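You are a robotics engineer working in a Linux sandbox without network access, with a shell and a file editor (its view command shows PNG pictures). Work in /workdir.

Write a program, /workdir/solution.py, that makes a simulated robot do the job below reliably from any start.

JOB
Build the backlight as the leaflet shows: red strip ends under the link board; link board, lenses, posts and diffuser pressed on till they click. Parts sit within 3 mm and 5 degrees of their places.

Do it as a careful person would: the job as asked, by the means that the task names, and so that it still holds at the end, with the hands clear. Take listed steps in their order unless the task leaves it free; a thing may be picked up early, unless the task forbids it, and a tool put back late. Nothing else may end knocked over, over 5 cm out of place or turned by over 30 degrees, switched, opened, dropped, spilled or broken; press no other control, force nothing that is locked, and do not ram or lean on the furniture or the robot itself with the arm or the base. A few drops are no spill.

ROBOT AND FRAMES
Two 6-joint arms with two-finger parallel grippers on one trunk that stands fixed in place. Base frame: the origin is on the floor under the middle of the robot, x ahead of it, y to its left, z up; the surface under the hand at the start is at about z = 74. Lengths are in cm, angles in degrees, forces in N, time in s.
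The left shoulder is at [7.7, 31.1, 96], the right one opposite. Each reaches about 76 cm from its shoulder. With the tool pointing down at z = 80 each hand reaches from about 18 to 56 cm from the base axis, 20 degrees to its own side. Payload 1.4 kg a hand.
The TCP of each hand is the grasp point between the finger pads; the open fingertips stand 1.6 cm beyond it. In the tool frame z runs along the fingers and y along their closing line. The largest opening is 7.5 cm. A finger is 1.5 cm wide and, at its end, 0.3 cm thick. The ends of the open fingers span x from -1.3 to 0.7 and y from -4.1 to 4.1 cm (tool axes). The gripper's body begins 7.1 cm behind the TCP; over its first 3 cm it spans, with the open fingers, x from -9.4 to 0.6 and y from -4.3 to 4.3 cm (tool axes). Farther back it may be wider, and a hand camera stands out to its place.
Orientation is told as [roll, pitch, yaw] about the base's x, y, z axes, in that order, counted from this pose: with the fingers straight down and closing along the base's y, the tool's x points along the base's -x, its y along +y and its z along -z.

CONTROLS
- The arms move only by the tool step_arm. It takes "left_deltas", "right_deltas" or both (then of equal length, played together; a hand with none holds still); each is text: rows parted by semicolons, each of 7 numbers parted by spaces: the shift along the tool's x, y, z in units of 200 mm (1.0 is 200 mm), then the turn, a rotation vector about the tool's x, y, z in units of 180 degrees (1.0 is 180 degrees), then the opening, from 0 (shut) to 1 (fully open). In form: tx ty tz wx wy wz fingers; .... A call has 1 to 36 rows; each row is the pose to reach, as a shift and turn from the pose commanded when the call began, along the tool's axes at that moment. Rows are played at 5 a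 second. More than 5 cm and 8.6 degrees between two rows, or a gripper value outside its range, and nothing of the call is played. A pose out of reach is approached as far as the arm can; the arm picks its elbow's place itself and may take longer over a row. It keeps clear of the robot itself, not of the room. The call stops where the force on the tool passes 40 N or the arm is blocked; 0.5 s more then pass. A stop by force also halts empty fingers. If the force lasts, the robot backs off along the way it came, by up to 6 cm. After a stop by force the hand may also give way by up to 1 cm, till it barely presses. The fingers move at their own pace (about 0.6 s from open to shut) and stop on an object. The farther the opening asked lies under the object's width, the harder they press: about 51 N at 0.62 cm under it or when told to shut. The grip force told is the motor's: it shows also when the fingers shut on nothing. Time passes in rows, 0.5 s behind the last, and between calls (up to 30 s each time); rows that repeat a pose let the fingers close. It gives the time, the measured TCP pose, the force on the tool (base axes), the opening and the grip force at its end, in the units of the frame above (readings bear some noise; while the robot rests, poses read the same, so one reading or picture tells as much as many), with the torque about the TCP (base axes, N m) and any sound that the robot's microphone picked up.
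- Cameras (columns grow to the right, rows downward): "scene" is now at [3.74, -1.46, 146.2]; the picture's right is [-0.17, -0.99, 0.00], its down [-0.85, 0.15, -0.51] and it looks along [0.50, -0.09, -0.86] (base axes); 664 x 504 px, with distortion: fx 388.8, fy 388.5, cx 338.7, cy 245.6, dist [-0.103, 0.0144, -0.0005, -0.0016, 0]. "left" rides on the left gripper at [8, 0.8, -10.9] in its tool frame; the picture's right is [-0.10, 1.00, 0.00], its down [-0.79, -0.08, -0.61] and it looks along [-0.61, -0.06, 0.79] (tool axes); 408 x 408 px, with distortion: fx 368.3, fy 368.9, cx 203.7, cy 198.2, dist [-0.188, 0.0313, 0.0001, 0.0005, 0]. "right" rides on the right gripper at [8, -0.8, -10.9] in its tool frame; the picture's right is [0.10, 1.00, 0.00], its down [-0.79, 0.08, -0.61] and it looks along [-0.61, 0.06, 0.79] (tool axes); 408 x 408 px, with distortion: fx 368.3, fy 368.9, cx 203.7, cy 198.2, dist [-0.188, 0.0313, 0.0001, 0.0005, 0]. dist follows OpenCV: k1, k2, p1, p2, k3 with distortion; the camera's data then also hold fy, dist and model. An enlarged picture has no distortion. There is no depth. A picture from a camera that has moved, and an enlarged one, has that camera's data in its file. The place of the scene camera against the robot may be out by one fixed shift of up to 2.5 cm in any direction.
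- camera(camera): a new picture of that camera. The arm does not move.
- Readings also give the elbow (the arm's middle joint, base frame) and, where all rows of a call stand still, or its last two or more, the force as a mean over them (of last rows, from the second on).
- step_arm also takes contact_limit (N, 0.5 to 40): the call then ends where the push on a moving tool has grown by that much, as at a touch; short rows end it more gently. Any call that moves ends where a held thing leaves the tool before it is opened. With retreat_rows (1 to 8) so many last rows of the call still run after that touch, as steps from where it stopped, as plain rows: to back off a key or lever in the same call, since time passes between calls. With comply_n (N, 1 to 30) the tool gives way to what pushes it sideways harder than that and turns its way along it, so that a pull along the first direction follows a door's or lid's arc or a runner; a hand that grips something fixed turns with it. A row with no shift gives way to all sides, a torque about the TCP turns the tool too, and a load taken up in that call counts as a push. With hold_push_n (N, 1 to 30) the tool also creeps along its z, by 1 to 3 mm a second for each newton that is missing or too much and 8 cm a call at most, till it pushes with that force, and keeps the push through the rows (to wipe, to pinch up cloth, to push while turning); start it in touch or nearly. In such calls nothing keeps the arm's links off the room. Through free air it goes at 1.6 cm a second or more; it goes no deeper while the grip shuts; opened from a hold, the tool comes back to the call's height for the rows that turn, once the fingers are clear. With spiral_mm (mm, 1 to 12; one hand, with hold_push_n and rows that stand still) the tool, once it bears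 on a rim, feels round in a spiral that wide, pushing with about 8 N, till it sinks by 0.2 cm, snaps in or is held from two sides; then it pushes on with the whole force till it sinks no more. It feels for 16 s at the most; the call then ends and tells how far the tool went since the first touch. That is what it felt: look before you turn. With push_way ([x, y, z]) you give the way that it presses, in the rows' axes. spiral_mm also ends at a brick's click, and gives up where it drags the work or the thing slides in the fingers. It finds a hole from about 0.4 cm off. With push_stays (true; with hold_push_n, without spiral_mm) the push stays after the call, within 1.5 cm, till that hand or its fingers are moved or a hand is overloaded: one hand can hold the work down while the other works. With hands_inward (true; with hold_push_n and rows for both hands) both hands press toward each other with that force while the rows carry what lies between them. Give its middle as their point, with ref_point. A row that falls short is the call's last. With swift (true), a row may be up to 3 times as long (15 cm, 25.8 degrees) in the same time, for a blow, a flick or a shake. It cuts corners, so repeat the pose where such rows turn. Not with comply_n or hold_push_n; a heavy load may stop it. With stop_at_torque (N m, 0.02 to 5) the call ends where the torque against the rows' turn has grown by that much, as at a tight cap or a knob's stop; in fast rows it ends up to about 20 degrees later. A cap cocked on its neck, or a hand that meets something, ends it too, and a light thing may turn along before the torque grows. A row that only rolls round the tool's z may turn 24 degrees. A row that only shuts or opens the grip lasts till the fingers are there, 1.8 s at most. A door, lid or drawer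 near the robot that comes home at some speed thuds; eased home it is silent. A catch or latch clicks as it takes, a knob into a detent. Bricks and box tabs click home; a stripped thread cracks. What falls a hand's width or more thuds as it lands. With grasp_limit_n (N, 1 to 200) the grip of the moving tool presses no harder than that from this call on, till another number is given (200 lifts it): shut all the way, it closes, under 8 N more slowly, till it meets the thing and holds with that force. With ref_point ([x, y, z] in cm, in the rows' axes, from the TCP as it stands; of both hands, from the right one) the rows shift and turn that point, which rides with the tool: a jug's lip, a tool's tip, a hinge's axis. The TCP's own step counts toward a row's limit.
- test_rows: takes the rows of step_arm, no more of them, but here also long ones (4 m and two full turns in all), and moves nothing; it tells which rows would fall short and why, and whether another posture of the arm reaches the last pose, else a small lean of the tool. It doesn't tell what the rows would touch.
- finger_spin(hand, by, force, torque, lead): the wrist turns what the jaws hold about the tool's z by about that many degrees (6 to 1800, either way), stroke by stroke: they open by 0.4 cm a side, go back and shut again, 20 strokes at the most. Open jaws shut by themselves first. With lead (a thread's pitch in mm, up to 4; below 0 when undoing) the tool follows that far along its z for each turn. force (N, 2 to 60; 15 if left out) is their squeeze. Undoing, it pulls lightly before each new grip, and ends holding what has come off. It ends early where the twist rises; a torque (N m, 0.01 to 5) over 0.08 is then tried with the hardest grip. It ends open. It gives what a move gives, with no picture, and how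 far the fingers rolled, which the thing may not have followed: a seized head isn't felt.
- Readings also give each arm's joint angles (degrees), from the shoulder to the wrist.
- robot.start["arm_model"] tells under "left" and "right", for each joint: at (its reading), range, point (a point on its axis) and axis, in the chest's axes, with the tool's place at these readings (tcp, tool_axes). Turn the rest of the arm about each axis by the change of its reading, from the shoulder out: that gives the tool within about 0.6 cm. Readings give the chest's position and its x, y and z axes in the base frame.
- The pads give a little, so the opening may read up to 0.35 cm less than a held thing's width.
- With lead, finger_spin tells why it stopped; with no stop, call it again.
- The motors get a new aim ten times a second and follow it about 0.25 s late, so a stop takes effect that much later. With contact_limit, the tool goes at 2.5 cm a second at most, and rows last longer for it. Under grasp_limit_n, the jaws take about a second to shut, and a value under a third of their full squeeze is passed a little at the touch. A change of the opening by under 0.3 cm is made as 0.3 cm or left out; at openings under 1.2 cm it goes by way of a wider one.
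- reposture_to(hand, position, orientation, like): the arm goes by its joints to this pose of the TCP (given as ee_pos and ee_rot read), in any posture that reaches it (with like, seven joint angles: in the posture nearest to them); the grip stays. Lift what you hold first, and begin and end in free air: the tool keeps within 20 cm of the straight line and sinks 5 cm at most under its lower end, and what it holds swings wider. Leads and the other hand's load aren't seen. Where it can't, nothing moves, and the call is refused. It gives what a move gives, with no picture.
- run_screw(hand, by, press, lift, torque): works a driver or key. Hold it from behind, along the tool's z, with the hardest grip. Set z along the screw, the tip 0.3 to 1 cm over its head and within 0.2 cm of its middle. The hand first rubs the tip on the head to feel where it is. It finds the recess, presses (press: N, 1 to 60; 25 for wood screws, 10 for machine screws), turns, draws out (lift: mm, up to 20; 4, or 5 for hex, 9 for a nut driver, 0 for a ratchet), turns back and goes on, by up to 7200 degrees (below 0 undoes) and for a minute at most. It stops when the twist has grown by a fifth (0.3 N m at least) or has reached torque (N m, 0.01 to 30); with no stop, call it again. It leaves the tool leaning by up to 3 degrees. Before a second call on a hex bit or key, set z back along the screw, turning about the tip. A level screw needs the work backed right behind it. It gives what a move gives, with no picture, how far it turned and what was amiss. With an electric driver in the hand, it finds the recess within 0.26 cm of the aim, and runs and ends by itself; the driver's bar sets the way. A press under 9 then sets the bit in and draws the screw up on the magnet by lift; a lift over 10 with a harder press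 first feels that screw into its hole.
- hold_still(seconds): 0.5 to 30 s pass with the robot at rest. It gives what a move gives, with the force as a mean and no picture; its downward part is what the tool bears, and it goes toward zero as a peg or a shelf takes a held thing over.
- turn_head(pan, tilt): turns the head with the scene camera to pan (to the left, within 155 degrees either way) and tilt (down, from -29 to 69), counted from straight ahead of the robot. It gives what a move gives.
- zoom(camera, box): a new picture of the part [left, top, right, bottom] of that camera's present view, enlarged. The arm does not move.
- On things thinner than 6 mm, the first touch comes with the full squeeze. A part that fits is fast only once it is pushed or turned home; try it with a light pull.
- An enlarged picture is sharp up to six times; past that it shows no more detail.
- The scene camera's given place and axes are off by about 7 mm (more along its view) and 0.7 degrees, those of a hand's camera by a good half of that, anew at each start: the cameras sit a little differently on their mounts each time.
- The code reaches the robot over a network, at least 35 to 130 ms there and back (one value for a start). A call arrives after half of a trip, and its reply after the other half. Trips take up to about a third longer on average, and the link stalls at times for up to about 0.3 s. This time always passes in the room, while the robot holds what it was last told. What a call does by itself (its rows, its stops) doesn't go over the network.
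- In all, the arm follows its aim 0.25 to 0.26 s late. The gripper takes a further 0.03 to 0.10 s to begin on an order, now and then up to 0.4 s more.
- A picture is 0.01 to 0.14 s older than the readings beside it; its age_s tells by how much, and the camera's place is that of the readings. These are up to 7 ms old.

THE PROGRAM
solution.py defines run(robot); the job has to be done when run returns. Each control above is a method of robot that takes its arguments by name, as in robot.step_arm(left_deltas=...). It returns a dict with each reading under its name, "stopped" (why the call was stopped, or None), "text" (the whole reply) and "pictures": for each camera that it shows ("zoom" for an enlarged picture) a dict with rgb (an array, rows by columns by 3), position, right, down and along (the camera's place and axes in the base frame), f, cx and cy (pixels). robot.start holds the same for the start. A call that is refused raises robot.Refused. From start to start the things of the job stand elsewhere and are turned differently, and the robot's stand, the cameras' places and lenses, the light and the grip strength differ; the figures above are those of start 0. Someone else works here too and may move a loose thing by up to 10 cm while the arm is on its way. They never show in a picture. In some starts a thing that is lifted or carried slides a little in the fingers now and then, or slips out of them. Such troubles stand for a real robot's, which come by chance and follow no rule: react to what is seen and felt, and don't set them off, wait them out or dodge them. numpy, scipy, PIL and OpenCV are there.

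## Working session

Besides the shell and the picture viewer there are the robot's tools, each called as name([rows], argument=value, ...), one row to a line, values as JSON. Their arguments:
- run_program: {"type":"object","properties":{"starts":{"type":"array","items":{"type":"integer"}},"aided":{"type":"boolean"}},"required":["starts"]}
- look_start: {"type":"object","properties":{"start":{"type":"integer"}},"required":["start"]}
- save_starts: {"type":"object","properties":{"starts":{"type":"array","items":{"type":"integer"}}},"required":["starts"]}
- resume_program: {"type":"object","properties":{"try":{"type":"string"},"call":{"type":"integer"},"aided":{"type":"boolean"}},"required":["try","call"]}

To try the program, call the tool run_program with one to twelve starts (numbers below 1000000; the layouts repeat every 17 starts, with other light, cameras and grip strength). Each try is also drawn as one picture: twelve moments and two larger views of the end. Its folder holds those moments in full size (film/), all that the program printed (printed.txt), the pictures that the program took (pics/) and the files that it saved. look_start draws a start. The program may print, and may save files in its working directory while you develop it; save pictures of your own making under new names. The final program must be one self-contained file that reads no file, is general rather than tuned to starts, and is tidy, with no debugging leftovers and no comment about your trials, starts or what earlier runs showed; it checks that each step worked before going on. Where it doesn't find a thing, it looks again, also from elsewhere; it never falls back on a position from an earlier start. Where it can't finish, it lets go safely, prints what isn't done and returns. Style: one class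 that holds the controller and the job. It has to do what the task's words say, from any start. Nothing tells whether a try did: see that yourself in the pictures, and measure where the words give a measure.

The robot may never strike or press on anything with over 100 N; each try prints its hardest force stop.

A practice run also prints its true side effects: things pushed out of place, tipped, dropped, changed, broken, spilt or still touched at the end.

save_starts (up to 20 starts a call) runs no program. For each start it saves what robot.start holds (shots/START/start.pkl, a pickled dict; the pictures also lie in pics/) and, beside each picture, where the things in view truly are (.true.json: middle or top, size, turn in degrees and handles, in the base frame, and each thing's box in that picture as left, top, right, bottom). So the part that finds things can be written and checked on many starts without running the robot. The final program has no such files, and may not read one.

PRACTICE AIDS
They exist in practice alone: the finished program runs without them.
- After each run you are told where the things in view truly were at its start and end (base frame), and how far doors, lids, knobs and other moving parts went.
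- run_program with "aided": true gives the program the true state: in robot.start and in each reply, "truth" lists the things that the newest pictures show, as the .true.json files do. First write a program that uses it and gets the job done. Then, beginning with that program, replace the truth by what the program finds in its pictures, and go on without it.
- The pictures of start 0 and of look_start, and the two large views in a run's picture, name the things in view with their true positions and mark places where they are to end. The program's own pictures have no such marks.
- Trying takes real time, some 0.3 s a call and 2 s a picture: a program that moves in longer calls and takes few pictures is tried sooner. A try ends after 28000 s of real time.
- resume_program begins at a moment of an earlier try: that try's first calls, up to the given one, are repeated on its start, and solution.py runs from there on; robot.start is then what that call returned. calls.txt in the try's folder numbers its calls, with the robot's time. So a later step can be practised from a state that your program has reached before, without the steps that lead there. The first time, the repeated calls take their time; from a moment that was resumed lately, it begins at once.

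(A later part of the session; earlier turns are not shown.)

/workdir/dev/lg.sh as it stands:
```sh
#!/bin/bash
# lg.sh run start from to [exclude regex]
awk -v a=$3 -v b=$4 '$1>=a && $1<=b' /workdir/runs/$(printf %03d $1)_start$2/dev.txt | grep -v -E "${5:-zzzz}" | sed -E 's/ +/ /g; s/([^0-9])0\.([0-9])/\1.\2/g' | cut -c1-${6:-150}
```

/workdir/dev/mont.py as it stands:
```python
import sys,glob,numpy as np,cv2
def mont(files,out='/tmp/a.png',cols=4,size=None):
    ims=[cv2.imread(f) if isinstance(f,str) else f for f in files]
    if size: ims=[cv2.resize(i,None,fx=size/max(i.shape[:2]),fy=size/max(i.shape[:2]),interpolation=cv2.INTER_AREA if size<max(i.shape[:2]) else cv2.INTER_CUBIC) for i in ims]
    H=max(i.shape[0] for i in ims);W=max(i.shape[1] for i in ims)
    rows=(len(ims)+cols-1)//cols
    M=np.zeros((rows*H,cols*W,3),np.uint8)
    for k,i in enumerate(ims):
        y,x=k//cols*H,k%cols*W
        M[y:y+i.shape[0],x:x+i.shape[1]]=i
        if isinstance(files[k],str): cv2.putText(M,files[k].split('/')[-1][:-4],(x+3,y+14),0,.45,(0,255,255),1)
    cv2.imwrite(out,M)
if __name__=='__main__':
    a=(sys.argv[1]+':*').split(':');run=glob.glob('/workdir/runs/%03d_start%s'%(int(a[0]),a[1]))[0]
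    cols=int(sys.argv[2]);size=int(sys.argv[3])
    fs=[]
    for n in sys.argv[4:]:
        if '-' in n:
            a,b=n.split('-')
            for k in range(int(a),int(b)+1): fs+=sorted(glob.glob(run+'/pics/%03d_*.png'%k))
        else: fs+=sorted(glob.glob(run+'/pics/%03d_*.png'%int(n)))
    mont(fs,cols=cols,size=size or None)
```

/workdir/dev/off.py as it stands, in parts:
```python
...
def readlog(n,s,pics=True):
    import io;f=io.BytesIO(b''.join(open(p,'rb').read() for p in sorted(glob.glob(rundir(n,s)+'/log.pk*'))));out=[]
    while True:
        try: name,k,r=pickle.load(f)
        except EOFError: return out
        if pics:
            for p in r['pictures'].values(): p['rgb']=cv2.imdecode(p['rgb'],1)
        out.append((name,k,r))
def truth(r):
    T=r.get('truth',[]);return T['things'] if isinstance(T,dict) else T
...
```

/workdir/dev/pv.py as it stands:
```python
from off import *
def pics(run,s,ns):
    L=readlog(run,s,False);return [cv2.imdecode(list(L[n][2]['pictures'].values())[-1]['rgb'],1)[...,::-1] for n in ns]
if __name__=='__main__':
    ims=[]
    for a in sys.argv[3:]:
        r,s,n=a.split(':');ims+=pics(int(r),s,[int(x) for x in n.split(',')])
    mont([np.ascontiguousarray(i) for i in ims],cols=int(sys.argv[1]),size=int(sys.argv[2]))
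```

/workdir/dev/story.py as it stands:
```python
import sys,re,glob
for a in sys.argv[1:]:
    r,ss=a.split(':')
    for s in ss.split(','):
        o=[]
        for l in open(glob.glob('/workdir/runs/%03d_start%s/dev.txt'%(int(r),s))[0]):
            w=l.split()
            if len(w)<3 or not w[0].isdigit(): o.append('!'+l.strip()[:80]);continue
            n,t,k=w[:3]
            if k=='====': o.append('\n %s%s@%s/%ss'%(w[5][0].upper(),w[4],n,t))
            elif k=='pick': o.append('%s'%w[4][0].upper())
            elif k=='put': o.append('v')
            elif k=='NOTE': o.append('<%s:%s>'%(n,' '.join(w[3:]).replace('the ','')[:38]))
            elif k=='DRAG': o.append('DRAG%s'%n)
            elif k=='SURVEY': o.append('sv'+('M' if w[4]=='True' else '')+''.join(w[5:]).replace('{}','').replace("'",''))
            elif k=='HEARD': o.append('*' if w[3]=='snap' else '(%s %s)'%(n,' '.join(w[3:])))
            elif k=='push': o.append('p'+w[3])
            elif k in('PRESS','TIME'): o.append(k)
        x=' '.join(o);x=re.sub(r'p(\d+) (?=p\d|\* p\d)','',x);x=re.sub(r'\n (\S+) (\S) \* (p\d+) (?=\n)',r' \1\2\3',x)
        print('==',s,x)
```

```bash
cd /workdir/dev; export PYTHONPATH=$PYTHONPATH:.; ls ../runs/*/probe.pk; grep -n "^PLATE" ../src/p2_models.py; grep -l "probe.pk" *.py; grep -h "NOTE" ../runs/029_start*/dev.txt | sed -E 's/^[0-9]+ [0-9]+ //' | cut -c1-90 | sort | uniq -c | sort -rn
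```

```text
../runs/017_start0/probe.pk
13:PLATE_FRONT, PLATE_SIDE, PLATE_UNDERSIDE, PLATE_TOP = 16.8, 43.5, 80.1, 86.0    # the arms stand on this plate
101:PLATE = shape([box((-17, PLATE_FRONT), span(0, PLATE_SIDE), (PLATE_UNDERSIDE, PLATE_TOP))])
pl1.py
xplate.py
     13 NOTE reposture_to was refused: it found no way there; nothing moved
     10 NOTE the backlight is built
      4 NOTE no board can be reached
      3 NOTE the strip came down beside its place
      2 NOTE the right arm stopped: stopped in row 6 (right hand): the held thing left the tool; t
      2 NOTE the board does not lie as it did
      2 NOTE a pose is out of the left arm's reach
      1 NOTE the strip is not down on its place
      1 NOTE the strip does not lie as it did
      1 NOTE the strip can't be lined up
      1 NOTE the right arm stopped: stopped in row 8 (right hand): the held thing left the tool; t
      1 NOTE the post has turned in the fingers
      1 NOTE the post does not lie as it did
      1 NOTE the post did not click
      1 NOTE the pan is not where it was
      1 NOTE the lens does not lie as it did
      1 NOTE the lens came down beside its place
      1 NOTE the left arm stopped: stopped in row 6 (left hand): the arm was blocked (hand on some
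      1 NOTE the left arm stopped: stopped in row 5 (left hand): the held thing left the tool; the
      1 NOTE the fingers missed the strip
      1 NOTE the fingers missed the board
      1 NOTE the board did not click
      1 NOTE the board can't be lined up
      1 NOTE not done: strip, board, lens, lens, lens, lens, lens, lens, lens, lens, post, post, p
      1 NOTE gave up on a strip
```

```bash
cd /workdir/dev; export PYTHONPATH=$PYTHONPATH:.; python story.py 29:68,69,70,71,72,75,78,79,82,84 | cut -c1-1500
```

```text
== 68 svM sv{post:-1} 
 S0@28/69s L 
 S1@55/107s R v R sv 
 B2@109/182s DRAG109 sv L v R p8.00 p14.00 p20.00 * p26.00 
 L3@175/292s R p8.00 * p14.00 
 L4@201/322s L * p8.00 
 L5@230/368s R * p8.00 
 L6@258/413s R p8.00 * p14.00 
 L7@291/451s L p8.00 * p14.00 
 L8@320/491s L v R * p8.00 
 L9@364/572s L v R * p8.00 
 L10@411/646s L v R * p8.00 
 P11@460/726s L v R p8.00 p14.00 p20.00 * p26.00 
 P12@508/804s L v R p8.00 p14.00 p20.00 * p26.00 
 P13@556/879s R v R p8.00 p14.00 * p20.00 sv 
 D14@609/950s R PRESS p8.00 p14.00 p20.00 * p26.00 <658:backlight is built>
== 69 svM sv 
 S0@29/70s L 
 S1@71/117s L sv 
 B2@110/156s R v R p8.00 * p14.00 
 L3@159/231s L p8.00 * p14.00 
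 L4@186/268s L * p8.00 
 L5@211/298s R p8.00 * p14.00 
 L6@243/340s R p8.00 * p14.00 
 L7@274/374s L p8.00 * p14.00 
 L8@303/415s L * p8.00 
 L9@331/446s L p8.00 * p14.00 
 L10@359/480s L * p8.00 
 P11@384/514s L v R p8.00 p14.00 * p20.00 
 P12@439/592s L <442:post does not lie as it did> sv L <464:post has turned in fingers> v R p8.00 * p14.00 
 P13@506/688s L v R v R p8.00 p14.00 p20.00 * p26.00 sv 
 D14@588/829s R PRESS p8.00 p14.00 * p20.00 <640:backlight is built>
== 70 svM sv 
 S0@29/70s R 
 S1@57/109s L sv 
 B2@96/155s DRAG96 sv L v R <142:fingers missed board> sv R p8.00 p14.00 p20.00 * p26.00 
 L3@179/292s R p8.00 * p14.00 
 L4@205/322s R * p8.00 
 L5@230/350s R * p8.00 
 L6@255/380s R <294:lens came down beside its place> p8.00 * p14.00 
 L7@311/438s L * p8.00 
 L8@337/473s L p8.00 * p14.00 
 L9@367/509s L <385:pan is not where it was> svM v R * p8.00 
 L10@426/600s L v R p8.00 * p14.00 
 P11@477/673s L v R p8.00 p14.00 p20.00 * p26.00 
 P12@529/750s L v R p8.00 p14.00 * p20.00 
 P13@576/821s L v R p8.00 p14.00 * p20.00 sv 
 D14@638/899s R PRESS p8.00 p14.00 * p20.00 <686:backlight is built>
== 71 svM sv 
 S0@29/71s R 
 S1@56/107s R sv{lens:-1,post:-1} 
 B2@95/150s R <97:board does not lie as it did> sv{post:-2} R v R p8.00 * p14.00 
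 L3@154/243s R * p8.00 
 L4@182/277s R * p8.00 
 L5@212/318s L v R p8.00 * p14.00 
 L6@264/418s L v R * p8.00 
 L7@309/510s L * p8.00 
 L8@340/550s L * p8.00 
 L9@363/580s L * p8.00 
 L10@387/615s L * p8.00 
 P11@421/659s L v R v R p8.00 p14.00 p20.00 * p26.00 
 P12@491/776s L v R v R p8.00 p14.00 p20.00 * p26.00 
 P13@566/906s L v R v R p8.00 p14.00 * p20.00 sv{lens:-1,post:-1} 
 D14@644/1034s R PRESS p8.00 p14.00 * p20.00 <690:backlight is built>
== 72 svM svM sv 
 S0@49/110s L 
 S1@74/145s L sv 
 B2@108/181s L v R p8.00 p14.00 p20.00 * p26.00 
 L3@159/258s R p8.00 * p14.00 
 L4@185/290s R p8.00 * p14.00 
 L5@211/323s L * p8.00 
 L6@238/360s L * p8.00 
 L7@265/390s L * p8.00 
 L8@288/422s L * p8.00 
 L9@315/454s L p8.00 * p14.00 
 L10@345/489s L p8.00 * p14.00 
 P11@373/525s R v R p8.00 * p14.00 
 P12@421/599s L v R p8.00 p14.00 p20.00 * p26.00 
 P13@469/672s L v L v L p8.00 p14.00 * p20.00 sv 
 D14@545/787s R PRESS p8.00 p14.00 p20.00 * p26.00 <598:backlight is built>
== 75 svM sv 
 S0@29/73s R 
 S1@56/112s L v L sv 
 B2@114/188s L p8.00 * p14.00 
 L3@139/225s R * p8.00 
 L4@165/261s R p8.00 * p14.00 
 L5@189/292s L <192:lens does not lie as it did> sv L v R p8.00 * p14.00 
 L6@248/431s L v R p8.00 * p14.00 
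 L7@300/534s L p8.00 * p14.00 
 L8@328/571s L * p8.00 
 L9@351/604s L p8.00 * p14.00 
 L10@378/638s L v R p8.00 * p14.00 
 P11@428/708s L sv v R p8.00 * p14.00 
 P12@481/791s R v R v R p8.00 p14.00 * p20.00 
 P13@548/916s L v L v R p8.00 * p14.00 sv 
 D14@623/1050s R PRESS p8.00 p14.00 p20.00 * p26.00 <679:backlight is built>
== 78 svM sv 
 S0@28/66s L 
 S1@55/107s L v R <109:strip can't be lined up> <128:strip came down beside its place> sv <158:strip came down beside its place> sv v R <178:strip does not lie as it did> R <224:strip came down beside its place> <247:strip is not down on its place> R sv 
 B2@284/360s L p8.00 p14.00 p20.00 <317:left arm stopped: stopped in row 6 (le> p26.00 <318:board did not click> v R * p8.00 
 L3@360/461s R * p8.00 
 L4@385/490s L * p8.00 
 L5@413/527s L p8.00 * p14.00 
 L6@443/565s L v R * p8.00 
 L7@490/657s L * p8.00 
 L8@518/698s L v R * p8.00 
 L9@571/783s L v R * p8.00 
 L10@621/862s DRAG621 sv L v R p8.00 * p14.00 
 P11@685/961s R v R p8.00 p14.00 p20.00 * p26.00 
 P12@733/1025s L v L v R p8.00 * p14.00 
 P13@805/1142s DRAG805 sv L v R v R p8.00 p14.00 p20.00 * p26.00 sv 
 D14@908/1310s R PRESS p8.00 p14.00 p20.00 * p26.00 <967:backlight is built>
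== 79 svM sv 
 S0@28/66s R 
 S1@51/99s R v R sv 
 B2@103/161s R p8.00 p14.00 * p20.00 
 L3@144/210s R p8.00 * p14.00 
 L4@170/241s R p8.00 * p14.00 
 L5@196/271s R * p8.00 
 L6@221/300s R * p8.00 
 L7@246/328s L p8.00 * p14.00 
 L8@271/363s L p8.00 * p14.00 
 L9@299/396s L p8.00 * p14.00 
 L10@326/431s L v R p8.00 * p14.00 
 P11@371/518s L v R p8.00 p14.00 p20.00 * p26.00 
 P12@420/589s L v R p8.00 p14.00 p20.00 * p26.00 
 P13@468/664s L v R v R p8.00 * p14.00 sv 
 D14@544/793s R PRESS p8.00 p14.00 p20.00 * p26.00 <597:backlight is built>
== 82 svM sv 
 S0@29/69s L 
 S1@62/116s L v R <95:fingers missed strip> sv R sv 
 B2@139/219s L v R p8.00 * p14.00 
 L3@185/288s R p8.00 * p14.00 
 L4@209/318s L p8.00 * p14.00 
 L5@245/364s L * p8.00 
 L6@274/406s R * p8.00 
 L7@302/444s L p8.00 * p14.00 
 L8@339/499s L p8.00 * p14.00 
 L9@367/548s L v R p8.00 * p14.00 
 L10@416/629s L v R p8.00 * p14.00 
 P11@465/704s L v R p8.00 p14.00 * p20.00 
 P12@512/779s L v R p8.00 * p14.00 
 P13@560/853s L v R p8.00 p14.00 * p20.00 sv 
 D14@616/931s R PRESS p8.00 p14.00 p20.00 * p26.00 <668:backlight is built>
== 84 svM{strip:1} sv{strip:1} 
 S0@29/66s R 
 S1@54/106s sv{strip:1} L v R sv 
 B2@117/193s R p8.00 p14.00 * p20.00 
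 L3@143/232s R * p8.00 
 L4@171/265s R * p8.00 
 L5@194/292s L p8.00 * p14.00 
 L6@225/342s L v R * p8.00 
 L7@273/435s L * p8.00 
 L8@304/479s L * p8.00 
 L9@331/514s L p8.00 * p14.00 
 L10@362/552s L <376:left arm stopped: stopped in row 5 (le> sv R * p8.00 
 P11@415/622s R <425:right arm stopped: stopped in row 6 (r> sv L v R p8.00 p14.00 p20.00 * p26.00 
 P12@488/725s R v R <518:right arm stopped: stopped in row 6 (r> sv L v R p8.00 p14.00 * p20.00 
 P13@577/856s L v R v R p8.00 p14.00 p20.00 p26.00 p32.00 <658:post did not click> v R p8.00 * p14.00 sv 
 D14@703/1047s R <714:right arm stopped: stopped in row 8 (r> sv R PRESS p8.00 p14.00 p20.00 * p26.00 <793:backlight is built>
```

```bash
cd /workdir/dev; export PYTHONPATH=$PYTHONPATH:.; bash lg.sh 29 78 78 250 "hold |peak|guess|blot|seat \(" 130 | head -120
```

```text
82 150 at grasp [.04 .11 .08 .29 -.34 .09]
83 152 target err [-4.54 -2.53 .11] tilt 1/0
84 153 width 1.70 [-.10 .08 -.13 -.08 -.43 -.06]
86 155 true err [-4.55 -2.61 .09] tilt 0/0
86 155 holding .39 None
88 158 true err [-5.27 -.14 .19] tilt 1/1
90 160 true err [-5.25 -.17 -.03] tilt 2/2
92 162 true err [-5.35 -.16 -.16] tilt 2/3
92 162 miss 1.26 [-.13 -.05 .00 .14 .24 -.21]
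94 163 true err [-5.38 -.14 -.21] tilt 3/3
94 163 miss 1.10 [-.21 -.08 .00 .08 1.27 -.15]
96 165 true err [-5.37 -.13 -.30] tilt 4/4
96 165 miss .91 [-.33 -.10 .00 -.12 2.25 -.15]
98 167 true err [-5.37 -.13 -.31] tilt 4/5
98 167 miss .79 [-.40 -.12 .00 -.15 2.27 -.09]
101 170 true err [-5.29 -.11 -.19] tilt 2/4
101 170 miss 1.01 [.31 .10 .00 .30 .69 -.03]
103 172 true err [-5.28 -.10 -.22] tilt 3/4
103 172 miss .88 [.21 .07 .00 .31 1.22 .02]
105 173 true err [-5.21 -.11 -.31] tilt 4/5
105 173 miss .79 [.03 .06 .00 .29 2.33 .06]
108 177 true err [-5.40 -.04 -.13] tilt 2/4
108 177 miss 1.08 [.08 .07 .00 .06 .52 .29]
109 178 NOTE the strip can't be lined up
111 182 holding 9.83 None
113 183 true err [-5.38 -.10 -.02] tilt 1/3
115 185 true err [-5.33 -.08 -.09] tilt 2/3
117 186 true err [-5.26 -.16 -.12] tilt 2/4
117 186 miss 1.10 [-.15 -.09 .00 .06 .32 -.10]
119 188 true err [-5.39 -.12 -.23] tilt 3/5
119 188 miss .86 [-.28 -.10 .00 .02 1.59 -.11]
122 192 true err [-5.36 -.07 -.09] tilt 2/4
122 192 miss 1.12 [.20 -.05 .00 -.17 -.18 -.14]
124 193 true err [-5.34 -.09 -.18] tilt 2/4
124 193 miss 1.02 [.14 -.05 .00 -.07 .31 -.10]
126 195 true err [-5.32 -.09 -.21] tilt 3/5
126 195 miss .79 [-.01 -.07 .00 .01 1.42 -.12]
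127 197 down [.46 .12 .92 .16 -2.48 .11]
128 197 true err [-5.32 -.09 -.37] tilt 4/7
128 197 seen down [.48 .13 .94 .36 -4.05 .15]
128 197 NOTE the strip came down beside its place
137 203 obs False lens 72 [42.04 3.10 74.00] .79 50 s0
137 203 SURVEY moved False {}
137 203 holding 15.28 None
139 208 true err [-5.31 -.14 .09] tilt 1/2
141 210 true err [-5.28 .02 -.02] tilt 1/3
143 212 true err [-5.28 -.06 -.13] tilt 2/4
143 212 miss .98 [.16 .04 .00 .27 .04 .21]
145 213 true err [-5.30 -.07 -.35] tilt 3/6
145 213 miss .54 [-.09 .00 .00 -.03 2.17 .18]
148 217 true err [-5.22 -.19 -.28] tilt 3/6
148 217 miss .61 [.13 -.13 .00 -.27 1.59 .01]
151 220 true err [-5.26 -.08 -.20] tilt 2/5
151 220 miss .69 [.17 -.09 .00 .06 .97 -.01]
153 222 true err [-5.25 -.02 -.36] tilt 4/7
153 222 miss .44 [-.26 -.02 .00 .25 3.11 .06]
156 225 true err [-5.33 .01 -.31] tilt 3/6
156 225 miss .59 [-.03 .08 .00 .13 1.62 .18]
157 227 down [.29 -.06 .92 -.02 -2.17 -.18]
158 227 true err [-5.28 -.06 -.37] tilt 4/7
158 227 seen down [.32 -.06 .93 -.05 -3.44 -.15]
158 227 NOTE the strip came down beside its place
167 233 obs False lens 80 [42.04 3.11 74.00] .79 50 s0
167 233 SURVEY moved False {}
167 233 holding inf (6.39 15.96 0 [32.00 -53.07 74.00])
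169 240 true err [-.31 5.24 .38] tilt 2/0
173 246 put [-.07 .03 .09 .50 .10 .02]
176 249 pick strip right [31.96 -53.06 74.01] 8.30 9.59 1.28 [-10.76 .02 1.87] .25 False
178 254 obs False strip 19 [31.96 -53.07 74.01] .26 110 s2
178 254 obs False strip 19 [31.96 -53.07 74.01] .25 110 s0
178 254 NOTE the strip does not lie as it did
180 258 pick strip right [31.96 -58.28 73.99] 11.32 12.61 1.28 [-10.76 .02 1.87] .13 False
187 265 at grasp [.05 -.10 .07 -.14 -.09 .05]
187 265 target err [-.11 .12 -.02] tilt 0/0
188 267 width 1.31 [-.05 -.10 -.07 .14 -.09 -.05]
190 268 true err [-.25 .08 .05] tilt 1/0
190 268 holding 1.28 None
192 272 true err [.01 .08 .06] tilt 0/1
194 274 true err [-.04 .08 .08] tilt 0/0
196 276 true err [-.12 .04 .03] tilt 1/1
196 276 miss .22 [-.01 -.10 .00 .37 .19 -.16]
198 277 true err [-.15 .00 .04] tilt 1/1
198 277 miss .15 [.14 .02 .00 .97 .26 -.26]
201 280 true err [-.07 .10 .11] tilt 1/1
201 280 miss .48 [.22 -.02 .00 .26 -.03 -.12]
203 282 true err [-.07 .16 .07] tilt 3/1
203 282 miss .34 [.02 -.06 .00 3.24 .41 -.35]
206 285 true err [-.11 .15 .01] tilt 1/3
206 285 miss .40 [-.04 .04 .00 -.14 .19 .37]
207 287 down [.08 -.02 .40 .17 -.24 -.38]
208 287 true err [-.08 .17 -.07] tilt 1/3
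208 287 seen down [.09 -.03 .43 .17 -.40 -.37]
209 288 down [.06 -.01 .38 .16 -.30 -.23]
210 288 true err [-.10 .19 .00] tilt 0/3
210 288 seen down [.07 -.02 .41 .09 -.27 -.20]
211 290 down [.02 -.04 .36 .19 -.07 -.29]
212 290 true err [-.13 .16 -.02] tilt 0/3
212 290 seen down [.06 -.03 .40 .16 -.22 -.21]
213 292 down [.09 -.12 .41 -.13 -.29 -.13]
214 292 true err [-.07 .09 .03] tilt 0/3
214 292 seen down [.08 -.06 .41 -.04 -.19 -.02]
215 293 down [.12 .01 .44 .17 -.28 -.06]
216 293 true err [-.04 .21 .06] tilt 0/3
216 293 seen down [.08 -.03 .42 .07 -.22 -.01]
217 295 down [.02 -.04 .39 .05 -.06 -.01]
218 295 true err [-.14 .16 .00] tilt 0/3
218 295 seen down [.05 -.04 .41 .00 -.13 .02]
219 297 down [.16 -.07 .42 -.17 -.29 .02]
220 297 true err [-.00 .03 .04] tilt 0/3
220 297 seen down [.09 -.03 .39 -.02 -.14 .08]
221 299 down [.06 -.00 .38 .19 -.08 .03]
222 299 true err [-.10 .10 -.01] tilt 0/3
222 299 seen down [.06 -.02 .39 .28 -.13 .07]
223 300 down [.01 -.09 .36 .11 -.03 .02]
224 300 true err [-.15 .02 -.02] tilt 0/3
224 300 seen down [.05 -.04 .39 .34 -.19 .07]
224 300 NOTE the strip came down beside its place
226 304 holding 10.35 None
228 305 true err [-.07 .16 -.04] tilt 1/3
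230 307 true err [-.06 .15 .03] tilt 1/3
```

```bash
cd /workdir/dev; export PYTHONPATH=$PYTHONPATH:.; bash lg.sh 29 78 55 86 "peak|guess|blot|seat \(" 150; python pv.py 4 400 29:78:57,59,61,66,69,74,78,80
```

```text
55 107 check True .08 [-.01 .03 .04 -.08 .12 -.03]
55 107 ==== SEAT 1 strip
55 107 pick strip left [35.39 21.38 75.25] .85 12.77 1.80 [.02 .00 1.23] 1.22 False
62 117 at grasp [-.06 -.00 .03 .10 .20 .01]
62 117 target err [.20 .12 .00] tilt 1/0
63 119 width 1.70 [-.00 -.06 -.03 .19 .11 -.02]
65 121 hold ((.99 118 1) (1.00 118 0)) [-.07 .00 -.10 .17 -.07 .10]
65 121 true err [.16 .10 .07] tilt 1/0
65 121 holding inf (5.44 7.34 0 [39.20 -2.46 74.00])
67 126 hold ((1.00 118 0) (1.00 118 0)) [-.00 .00 -.01 .04 .11 -.04]
67 126 true err [-.05 .05 -.02] tilt 1/1
71 132 put [-.01 .04 .09 .10 -.10 -.17]
74 136 pick strip right [39.25 -2.42 74.01] 1.49 1.87 1.80 [.02 -.00 1.61] .23 True
77 145 obs False strip 19 [39.24 -2.39 74.01] .52 149 s3
77 145 obs True strip 19 [41.14 -1.26 74.19] .82 174 s14
82 150 at grasp [.04 .11 .08 .29 -.34 .09]
83 152 target err [-4.54 -2.53 .11] tilt 1/0
84 153 width 1.70 [-.10 .08 -.13 -.08 -.43 -.06]
86 155 hold ((.83 122 0) (.83 122 0)) [-.10 -.00 -.11 .12 -.16 .18]
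86 155 true err [-4.55 -2.61 .09] tilt 0/0
86 155 holding .39 NoneTraceback (most recent call last):
  File "/workdir/dev/pv.py", line 7, in <module>
    r,s,n=a.split(':');ims+=pics(int(r),s,[int(x) for x in n.split(',')])
                            ~~~~^^^^^^^^^^^^^^^^^^^^^^^^^^^^^^^^^^^^^^^^^
  File "/workdir/dev/pv.py", line 3, in pics
    L=readlog(run,s,False);return [cv2.imdecode(list(L[n][2]['pictures'].values())[-1]['rgb'],1)[...,::-1] for n in ns]
                                                ~~~~~~~~~~~~~~~~~~~~~~~~~~~~~~~~~~^^^^
IndexError: list index out of range
```

View /tmp/a.png

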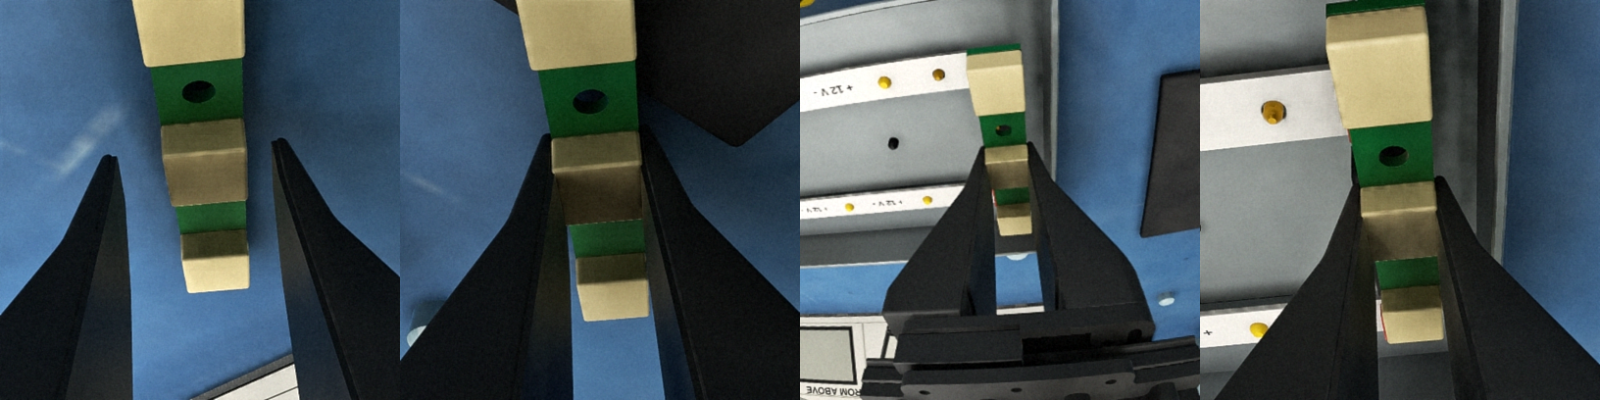

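```bash
cd /workdir/dev; export PYTHONPATH=$PYTHONPATH:.; cat > /tmp/t1.py <<'E'
from off import *
L=readlog(29,78,pics=False)
for i in range(66,88):
    n,k,r=L[i]
    if r['pictures'] and n!='step_arm':
        print(i,n,k,[(t['centre'],t['yaw']) for t in truth(r) if 'light strip' in t['name']])
E
python /tmp/t1.py; python pv.py 3 400 29:78:74,77,86; cat q5.py
```

```text
67 camera {'camera': 'left'} [([39.2, -2.2, 79.5], 30.0), ([41.1, -15.1, 75.4], 1.0)]
74 camera {'camera': 'left'} [([38.8, -2.5, 74.4], 30.0), ([41.1, -15.1, 75.4], 1.0)]
77 camera {'camera': 'right'} [([45.3, 1.2, 74.4], 30.0), ([41.1, -15.1, 75.4], 1.0)]
79 zoom {'camera': 'right', 'box': [108, 75, 298, 265]} [([45.3, 1.2, 74.4], 30.0), ([41.1, -15.1, 75.4], 1.0)]
81 zoom {'camera': 'right', 'box': [106, 81, 296, 271]} [([45.3, 1.2, 74.4], 30.0), ([41.1, -15.1, 75.4], 1.0)]
86 camera {'camera': 'right'} [([45.2, 1.5, 78.8], 29.0), ([41.1, -15.1, 75.4], 1.0)]
"""q5.py run start call,call : overlays of fits at these pictures"""
from rp import *
import sys
run,st,ns=int(sys.argv[1]),sys.argv[2],[int(x) for x in sys.argv[3].split(',')]
M=module(run,st);globals().update({k:v for k,v in vars(M).items() if not k.startswith('__')})
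from off import draw
ims=[];keep={}
class D(M.Dev):
    def compare(s,pic,node,*a,**k):
        f=M.Dev.compare(s,pic,node,*a,**k)
        if s.robot.n in ns: keep.setdefault(s.robot.n,(pic,{}))[1].setdefault(node.number,f)
        return f
play(M,D,max(ns)+1)
for n in ns:
    pic,fs=keep[n];ims.append(draw(pic,list(fs.values()),2)[...,::-1].copy());print(n,[(f.node.kind,round(f.share,2),f.count) for f in fs.values() if f])
mont([i[...,::-1].copy() for i in ims],cols=3,size=640)
```

View /tmp/a.png

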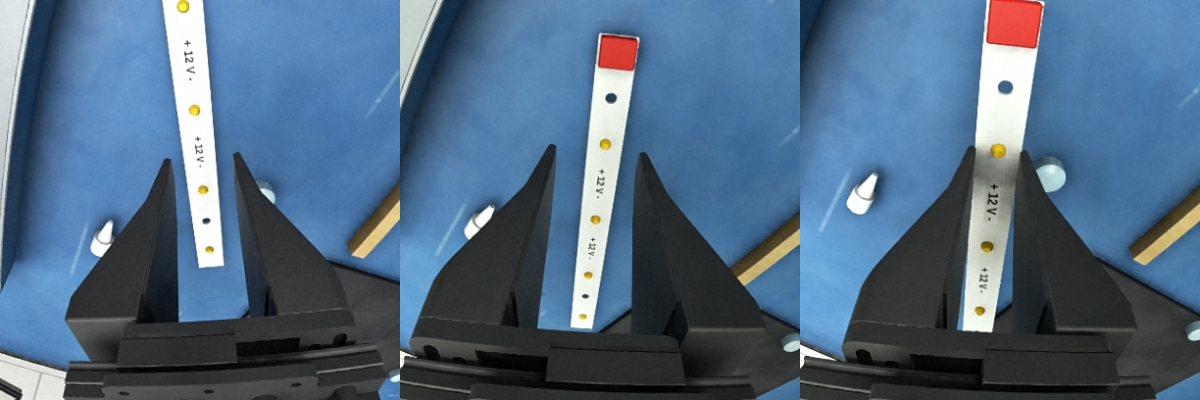

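```bash
cd /workdir; sed -n 165,502p src/p1_geom.py
```

```text
# ---------------------------------------------------------------- shapes

# How the logarithm of red, green and blue grows outward across a solid's outline.
ANY, DARK, BLACK, LIGHT = (0, 0, 0), (0.58, 0.58, 0.58), (-0.1, 0.4, 0.9), (-0.9, -0.4, 0)
YELLOW, RED, GREEN, BEIGE = (-0.5, -0.3, 0.8), (-0.8, 0.5, 0.3), (0.6, -1.0, 0.35), (-0.8, 0, 0.6)


def solid(lower, upper, shade=None, creases=0.0, shortest=0.0, step=0.3):
    """A convex body between two rings of corners, with sample points on its edges.

    Without a shade it only hides what lies behind it. Creases is how much its inner edges count.
    """
    lower, upper = np.array(lower, float), np.array(upper, float)
    count = len(lower)
    middle = (lower.mean(axis=0) + upper.mean(axis=0)) / 2
    next_lower, next_upper = np.roll(lower, -1, axis=0), np.roll(upper, -1, axis=0)
    normals = unit(np.vstack([np.cross(next_upper - lower, upper - next_lower)]
                             + [np.cross(ring[1] - ring[0], ring[2] - ring[1]) for ring in (lower, upper)]))
    anchors = np.vstack([lower, lower[0], upper[0]])
    normals *= np.sign(((anchors - middle) * normals).sum(axis=1))[:, None]
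    rows = []
    for i in range(count if shade else 0):
        for a, b, face, sharp in ((lower[i], next_lower[i], count, creases),
                                  (upper[i], next_upper[i], count + 1, creases),
                                  (lower[i], upper[i], (i - 1) % count, creases * (count == 4))):
            length = norm(b - a)
            pieces = int(length / step + 0.987) if length > shortest else 0
            for k in range(pieces):
                rows.append([*(a + (b - a) * (k + 0.5) / pieces), *((b - a) / length),
                             *normals[i], *normals[face], *shade, sharp])
    corners = np.vstack([lower, upper])
    return Record(edges=np.array(rows).reshape(-1, 16), normals=normals, offsets=(corners @ normals.T).max(axis=0),
                  corners=corners, middle=middle, radius=norm(corners - middle).max())


def box(xs, ys, zs, *style, **options):
    rings = [[(xs[i], ys[j], z) for i, j in ((0, 0), (1, 0), (1, 1), (0, 1))] for z in zs]
    return solid(*rings, *style, **options)


def cone(x, y, zs, radii, *style, sides=14, **options):
    turns = np.arange(sides) * 2 * np.pi / sides
    rings = [np.c_[x + r * np.cos(turns), y + r * np.sin(turns), np.full(sides, z)] for z, r in zip(zs, radii)]
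    return solid(*rings, *style, **options)


def peg(x, y, zs, radii, shade):
    """A cylinder with a tapering tip."""
    stem, tip = cone(x, y, zs[:2], radii[:1] * 2, shade), cone(x, y, zs[1:], radii, shade)
    tip.edges = tip.edges[tip.edges[:, 2] > zs[1] + 0.01]
    return [stem, tip]


def span(middle, half):
    return middle - half, middle + half


def shape(solids):
    """Solids taken together: their edges and corners, points all over them, their middle and their reach."""
    edges, corners = np.vstack([s.edges for s in solids]), np.vstack([s.corners for s in solids])
    points = np.vstack([corners, edges[:, :3], edges[::3, :3] * (0.5, 0.5, 1)])
    return Record(solids=solids, edges=edges, corners=corners, points=points, middle=corners.mean(axis=0),
                  radius=norm(corners).max())


def hidden_by(body, eye, points):
    """Which points the solids of a shape hide from the eye (all in the shape's frame)."""
    sights = eye - points
    lengths = norm(sights)
    sights = sights / lengths[:, None]
    hidden = np.zeros(len(points), bool)
    for piece in body.solids:
        near = np.flatnonzero(norm(np.cross(piece.middle - points, sights)) < piece.radius)
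        if not len(near):
            continue
        room = piece.offsets - 0.012 - points[near] @ piece.normals.T
        rate = sights[near] @ piece.normals.T
        rate[abs(rate) < 1e-9] = 1e-9
        enter = np.where(rate < 0, room / rate, 0).max(axis=1)
        leave = np.where(rate > 0, room / rate, lengths[near, None]).min(axis=1)
        hidden[near] |= leave > np.maximum(enter, 0)
    return hidden


# ---------------------------------------------------------------- pictures

BLOOM = 0.2    # pixels by which a bright area spreads into a dark one


def prepare(picture):
    """A picture with its lens data, and the logarithm of its colours for finding edges."""
    axes = np.array([picture["right"], picture["down"], picture["along"]], float).T
    u, _, v = np.linalg.svd(axes)
    rgb = np.asarray(picture["rgb"], np.float32)
    smooth = cv2.GaussianBlur(rgb, (0, 0), 0.6) + 40
    seen = np.pad(np.ones(np.array(rgb.shape[:2]) - 8, bool), 4)
    return Record(rgb=rgb, smooth=smooth, tone=np.log(smooth), seen=seen, told=pose(picture["position"], u @ v),
                  focal=np.array([picture["f"], picture.get("fy", picture["f"])]),
                  centre=np.array([picture["cx"], picture["cy"]]), size=np.array(rgb.shape[1::-1]),
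                  dist=np.array(picture.get("dist", np.zeros(5)), float))


def project(picture, points):
    """Pixels of points given in the camera's frame."""
    limit = 1.2 if picture.dist.any() else 8
    flat = np.clip(points[..., :2] / np.maximum(points[..., 2:], 0.1), -limit, limit)
    x, y = flat[..., 0], flat[..., 1]
    k1, k2, p1, p2, _ = picture.dist
    r2 = x * x + y * y
    gain = 1 + k1 * r2 + k2 * r2 * r2
    bent = np.stack([x * gain + 2 * p1 * x * y + p2 * (r2 + 2 * x * x),
                     y * gain + p1 * (r2 + 2 * y * y) + 2 * p2 * x * y], axis=-1)
    return bent * picture.focal + picture.centre


def inside(picture, pixels):
    columns, rows = np.moveaxis(np.clip(pixels, 0, picture.size - 1).astype(int), -1, 0)
    return picture.seen[rows, columns]


def paint(mask, picture, body, where, swell=0):
    """Marks the pixels that a shape covers; where is its pose in the camera's frame."""
    for piece in body.solids:
        corners = carry(where, piece.corners)
        hull = cv2.convexHull(np.rint(project(picture, corners)).astype(np.int32))
        if corners[:, 2].max() > 0:
            cv2.fillConvexPoly(mask, hull, 1)
            cv2.polylines(mask, [hull], True, 1, 2 * int(swell) + 1)
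    return mask


def disc(diameter):
    return cv2.getStructuringElement(cv2.MORPH_ELLIPSE, (int(diameter) | 1,) * 2)


def sample(image, pixels):
    return cv2.remap(image, pixels.astype(np.float32), None, cv2.INTER_LINEAR, borderMode=cv2.BORDER_REPLICATE)


def outline(picture, camera, body, where, screens):
    """The visible edge points of a shape: pixels, outward normals, shades, and their motion per twist."""
    eye = carry(inverse(where), camera[:3, 3])
    edges = body.edges
    sight = unit(eye - edges[:, :3])
    first, second = (sight * edges[:, 6:9]).sum(axis=1), (sight * edges[:, 9:12]).sum(axis=1)
    rim = (first > 0) != (second > 0)
    index = np.flatnonzero(rim | ((np.minimum(first, second) > 0.2) & (edges[:, 15] > 0)))
    view = inverse(camera)
    index = index[inside(picture, project(picture, carry(view @ where, edges[index, :3])))]
    for screen, place in [(body, where), *screens]:
        back = inverse(place)
        index = index[~hidden_by(screen, carry(back, camera[:3, 3]), carry(back @ where, edges[index, :3]))]
    edges, rim = edges[index], rim[index]
    points = carry(where, edges[:, :3])
    pixels = project(picture, carry(view, points))
    slope = np.stack([project(picture, carry(view, points + 0.01 * axis)) - pixels for axis in (X, Y, Z)], -1) * 100
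    tangent = unit(np.einsum("nij,nj->ni", slope, edges[:, 3:6] @ where[:3, :3].T))
    normal = tangent[:, ::-1] * (1, -1)
    outward = np.einsum("nij,nj->ni", slope, (edges[:, 6:9] + edges[:, 9:12]) @ where[:3, :3].T)
    normal *= np.where((normal * outward).sum(axis=1) < 0, -1, 1)[:, None]
    turning = np.radians(np.cross((points - where[:3, 3])[:, None], slope))
    return Record(index=index, pixels=pixels, normal=normal, shade=edges[:, 12:15] * rim[:, None],
                  weight=np.maximum(rim, edges[:, 15]), motion=np.concatenate([slope, turning], axis=2))


def rough_match(picture, line, spread):
    """Best twist on a lattice over the likely ones, and the spread that the lattice leaves."""
    pick = np.unique(np.linspace(0, len(line.pixels) - 1, 140).astype(int))
    pixels, normal, shade, motion = line.pixels[pick], line.normal[pick], line.shade[pick], line.motion[pick]
    root = np.linalg.cholesky(spread + 1e-10 * np.eye(6))
    power, ways = np.linalg.eigh(root.T @ np.einsum("nij,nik->jk", motion, motion) @ root / len(pick))
    reach, ways = np.sqrt(np.maximum(power, 1e-9)), root @ ways
    step = 1.5
    while np.prod(2 * (3 * reach / step + 0.3).astype(int) + 1.0) > 14000:
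        step *= 1.15
    counts = (3 * reach / step + 0.3).astype(int)
    lattice = np.stack(np.meshgrid(*[np.arange(-n, n + 1) * step / r for n, r in zip(counts, reach)]), -1).reshape(-1, 6)
    lattice = lattice[norm(lattice) < 3.3]
    twists = lattice @ ways.T
    spots = pixels.astype(np.float32) + (twists @ motion.reshape(-1, 6).T).astype(np.float32).reshape(len(twists), -1, 2)
    cell = max(1.0, 0.6 * step)
    low = np.clip(spots.min(axis=(0, 1)), 0, picture.size - 2) - cell
    cells = ((np.clip(spots.max(axis=(0, 1)), 1, picture.size) - low) / cell).astype(int) + 3
    cell, cells = (cell, cells) if cells.prod() < 20000 else (2 * cell, cells // 2 + 2)
    grid = low + cell * np.stack(np.meshgrid(np.arange(cells[0]), np.arange(cells[1])), -1)
    (left, top), (right, bottom) = np.maximum(low - 2 * step, 0).astype(int), (grid[-1, -1] + 2 * step).astype(int)
    smooth = sample(cv2.GaussianBlur(picture.tone[top:bottom, left:right], (0, 0), 0.5 * step), grid - (left, top))
    down, right = (g.reshape(-1, 3) * max(step, 2.5) / cell for g in np.gradient(smooth, axis=(0, 1)))
    nx, ny = normal.astype(np.float32).T[:, :, None]
    signed = np.hstack([shade * nx, shade * ny]).astype(np.float32) @ np.hstack([right, down]).T
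    tensor = np.stack([right * right, 2 * right * down, down * down]).sum(axis=2)
    response = np.where(shade.any(axis=1)[:, None], signed, np.sqrt(abs(np.hstack([nx * nx, nx * ny, ny * ny]) @ tensor)))
    response = np.clip(response, -0.05, None)
    response /= abs(response) + 0.15
    response[:, ~inside(picture, grid).ravel()] = 0.1
    at = np.clip((spots - low.astype(np.float32)) / cell + 0.5, 0, cells - 1).astype(np.int32)
    score = response[np.arange(len(pick)), at[..., 1] * cells[0] + at[..., 0]].mean(axis=1)
    best = np.argmax(score - 0.004 * (lattice ** 2).sum(axis=1))
    return twists[best], (ways * np.minimum(1, 0.55 * step / reach) ** 2) @ ways.T, step


def edge_offsets(picture, line, width):
    """How far outward of each outline point its edge lies, how clear it is, and whether its inner side is the brighter."""
    steps = np.arange(-5, 5.1, 0.5)
    profile = sample(picture.smooth, line.pixels[:, None] + steps[:, None] * line.normal[:, None])
    profile /= profile.mean(axis=1, keepdims=True)
    change, steps = profile[:, 2:] - profile[:, :-2], steps[1:-1]
    response = np.where(line.shade.any(axis=1)[:, None], (change * line.shade[:, None]).sum(axis=2), norm(change))
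    before, middle, after = response[:, :-2], response[:, 1:-1], response[:, 2:]
    merit = np.where((middle >= before) & (middle > after), np.sqrt(np.maximum(middle, 0)), 0)
    merit *= np.exp(-0.5 * (steps[1:-1] / width) ** 2)
    at = np.arange(len(merit)), merit.argmax(axis=1)
    bend = np.minimum(before[at] + after[at] - 2 * middle[at], -1e-6)
    offsets = steps[1:-1][at[1]] + 0.5 * np.clip(0.5 * (before[at] - after[at]) / bend, -0.5, 0.5)
    inner, outer = (profile[at[0], np.clip(at[1] + 2 + side, 0, profile.shape[1] - 1)].mean(axis=1) for side in (-4, 4))
    polarity = np.tanh(3 * np.log(inner / outer))
    return offsets - BLOOM * polarity, np.clip((middle[at] - 0.012) / 0.04, 0, 1) * (merit[at] > 0), polarity


def match(picture, camera, body, where, spread, screens=()):
    """Lays a shape on the edges in a picture, starting from a pose with a given spread.

    Gives the twist to the best pose, the information that the picture holds
    about it, and the share of the outline that found an edge.
    """
    twist, left = np.zeros(6), spread
    for _ in range(4):
        line = outline(picture, camera, body, nudged(where, twist), screens)
        if len(line.pixels) < 8:
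            return None
        change, left, step = rough_match(picture, line, left)
        twist = twist + change
        if step < 1.6:
            break
    prior = np.linalg.inv(spread + 1e-10 * np.eye(6))
    for width in (2.5, 1.8, 1.3, 1.0):
        line = outline(picture, camera, body, nudged(where, twist), screens)
        if len(line.pixels) < 8:
            return None
        offsets, clear, polarity = edge_offsets(picture, line, width)
        # The seventh unknown is how much more than usual bright areas swell in this picture.
        rows = np.c_[np.einsum("ni,nij->nj", line.normal, line.motion), polarity]
        misses = offsets
        for _ in range(3):
            weights = clear / (1 + (misses / (0.5 * width)) ** 2) * min(2.0, 200 / len(rows))
            normal_matrix, pull = rows.T @ (rows * weights[:, None]), rows.T @ (weights * offsets)
            normal_matrix[6, 6] += 1 / 0.15 ** 2
            change = np.linalg.solve(normal_matrix + np.pad(prior, (0, 1)), pull - np.r_[prior @ twist, 0])
            misses = offsets - rows @ change
        twist = twist + change[:6]
    information = normal_matrix[:6, :6] - np.outer(normal_matrix[6, :6], normal_matrix[6, :6]) / normal_matrix[6, 6]
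    tolerance = np.clip(0.035 * picture.focal[0] / norm(where[:3, 3] - camera[:3, 3]), 1, 1.8)
    found = clear * (abs(misses) < tolerance) * (abs(offsets) < tolerance + 0.8)
    return Record(twist=twist, information=information, pull=(information + prior) @ twist, count=len(found),
                  share=np.average(found, weights=line.weight), surprise=twist @ prior @ twist, found=found, line=line)


def balanced(picture):
    """A picture's colours, scaled so that the blue table always looks the same."""
    red, green, blue = picture.rgb[::4, ::4].reshape(-1, 3).T
    table = (blue > 1.22 * green) & (green > 1.3 * red) & (blue > 70)
    if table.mean() < 0.04:
        return picture.rgb
    colour = np.median([red[table], green[table], blue[table]], axis=1)
    return picture.rgb * np.float32(110 / colour[1] * ((0.64, 1, 1.39) / (colour / colour[1])) ** 0.6)


def from_above(pictures, camera, low, high, cell):
    """Pictures of one camera, redrawn as if it looked straight down: a plan of the table between two corners."""
    axes = np.diag([1.0, -1.0, -1.0])
    size = np.ceil((np.array(high) - low) / cell).astype(int)
    spots = np.dstack(np.broadcast_arrays(low[0] + cell * np.arange(size[0]), high[1] - cell * np.arange(size[1])[:, None], TABLE))
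    rays = carry(inverse(camera), spots[::4, ::4])
    knots = np.dstack(np.meshgrid(np.arange(size[0]), np.arange(size[1]))) / 4
    rgb, total = np.zeros((*size[::-1], 3), np.float32), np.zeros(size[::-1], np.float32)
    for picture in pictures:
        pixels = sample(project(picture, rays).astype(np.float32), knots)
        weight = np.clip(np.minimum(pixels, picture.size - 1 - pixels).min(axis=-1), 0, 30).astype(np.float32)
        weight[-4:] = weight[:, -4:] = 0
        rgb += sample(balanced(picture), pixels) * weight[..., None]
        total += weight
    x, y, z = camera[:3, 3]
    plan = prepare({"rgb": rgb / np.maximum(total, 1e-6)[..., None], "position": (x, y, z), "right": X, "down": -Y,
                    "along": -Z, "f": (z - TABLE) / cell, "cx": (x - low[0]) / cell, "cy": (high[1] - y) / cell})
    plan.turned, plan.cell = pose(axes=camera[:3, :3].T @ axes), cell
    plan.seen &= total > 5
    return plan


def colours(rgb):
    """Masks of the colours that tell the things apart, in a balanced picture."""
    red, green, blue = np.moveaxis(cv2.GaussianBlur(rgb, (0, 0), 0.8) + 1, -1, 0)
    warm, cool = red / green, blue / green
    plain = (abs(warm - 0.95) < 0.2) & (abs(cool - 1.04) < 0.13)
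    return {"blue": (cool > 1.24) & (warm < 0.8), "plain": plain, "light": (red > 70) & (cool < 1.19),
            "white": plain & (green > 180), "dark": (green > 8) & (green < 90) & (cool < 1.2) & (abs(warm - 1) < 0.25),
            "red": warm > 2, "green": (warm < 0.75) & (cool < 0.9), "wood": (warm > 1.04) & (warm < 1.5) & (cool < 0.8)}


def table_top(plan):
    """The pixels of a plan that show bare table, and those within the table's outline."""
    blue = cv2.morphologyEx(np.uint8(colours(plan.rgb)["blue"] & plan.seen), cv2.MORPH_OPEN, disc(9))
    rims = cv2.findContours(blue, cv2.RETR_EXTERNAL, cv2.CHAIN_APPROX_SIMPLE)[0]
    rims = [rim for rim in rims if cv2.contourArea(rim) * plan.cell ** 2 > 300]
    if not rims:
        raise RuntimeError("the table is not in view")
    return blue > 0, cv2.fillConvexPoly(np.zeros_like(blue), cv2.convexHull(np.vstack(rims)), 1) > 0


def pattern_peaks(masks, seen, cell, pattern, step, count):
    """The best places of a pattern of coloured rectangles in a plan, which may show only a part of it: score, pixel, yaw."""
    reach = max(np.hypot(max(map(abs, xs)), max(map(abs, ys))) for _, boxes in pattern for xs, ys in boxes) + 1.5
    coarse = max(1, round(reach / 40 / cell))
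    half = int(reach / cell / coarse)
    xs, ys = np.meshgrid(*[np.arange(-half, half + 1) * cell * coarse] * 2)
    *layers, seen = [cv2.blur(np.float32(mask), (coarse, coarse), anchor=(0, 0))[::coarse, ::coarse]
                     for mask in [masks[colour] for colour, _ in pattern] + [seen]]

    def mean(layer, weights):
        return cv2.filter2D(layer, -1, np.float32(weights / weights.sum()), borderType=cv2.BORDER_CONSTANT)

    best, yaws = np.zeros((2, *seen.shape))
    for yaw in np.arange(0, 360 if pattern[-1][0] == "red" else 180, step):
        along, across, _ = np.moveaxis(np.dstack([xs, -ys, 0 * xs]) @ spin(yaw * Z), -1, 0)
        score = 1
        for layer, (_, boxes) in zip(layers, pattern):
            out = np.min([np.maximum(np.maximum(a - along, along - b), np.maximum(c - across, across - d))
                          for (a, b), (c, d) in boxes], axis=0)
            core, ring = np.clip(0.5 - out / cell / coarse, 0, 1), (out > 0.5) & (out < 1.5)
            contrast = (mean(layer, core) - 0.8 * mean(layer, ring)) / np.maximum(0.15 + 0.85 * mean(seen, core), 0.5)
            score = score * np.maximum(contrast, 0) ** (1 / len(pattern))
        yaws[score > best] = yaw
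        best = np.maximum(best, score)
    for _ in range(count):
        _, score, _, spot = cv2.minMaxLoc(best)
        yield score, (np.array(spot) + 0.5) * coarse - 0.5, yaws[spot[::-1]]
        cv2.circle(best, spot, int(max(2.5, 0.3 * reach) / cell / coarse), 0, -1)
```

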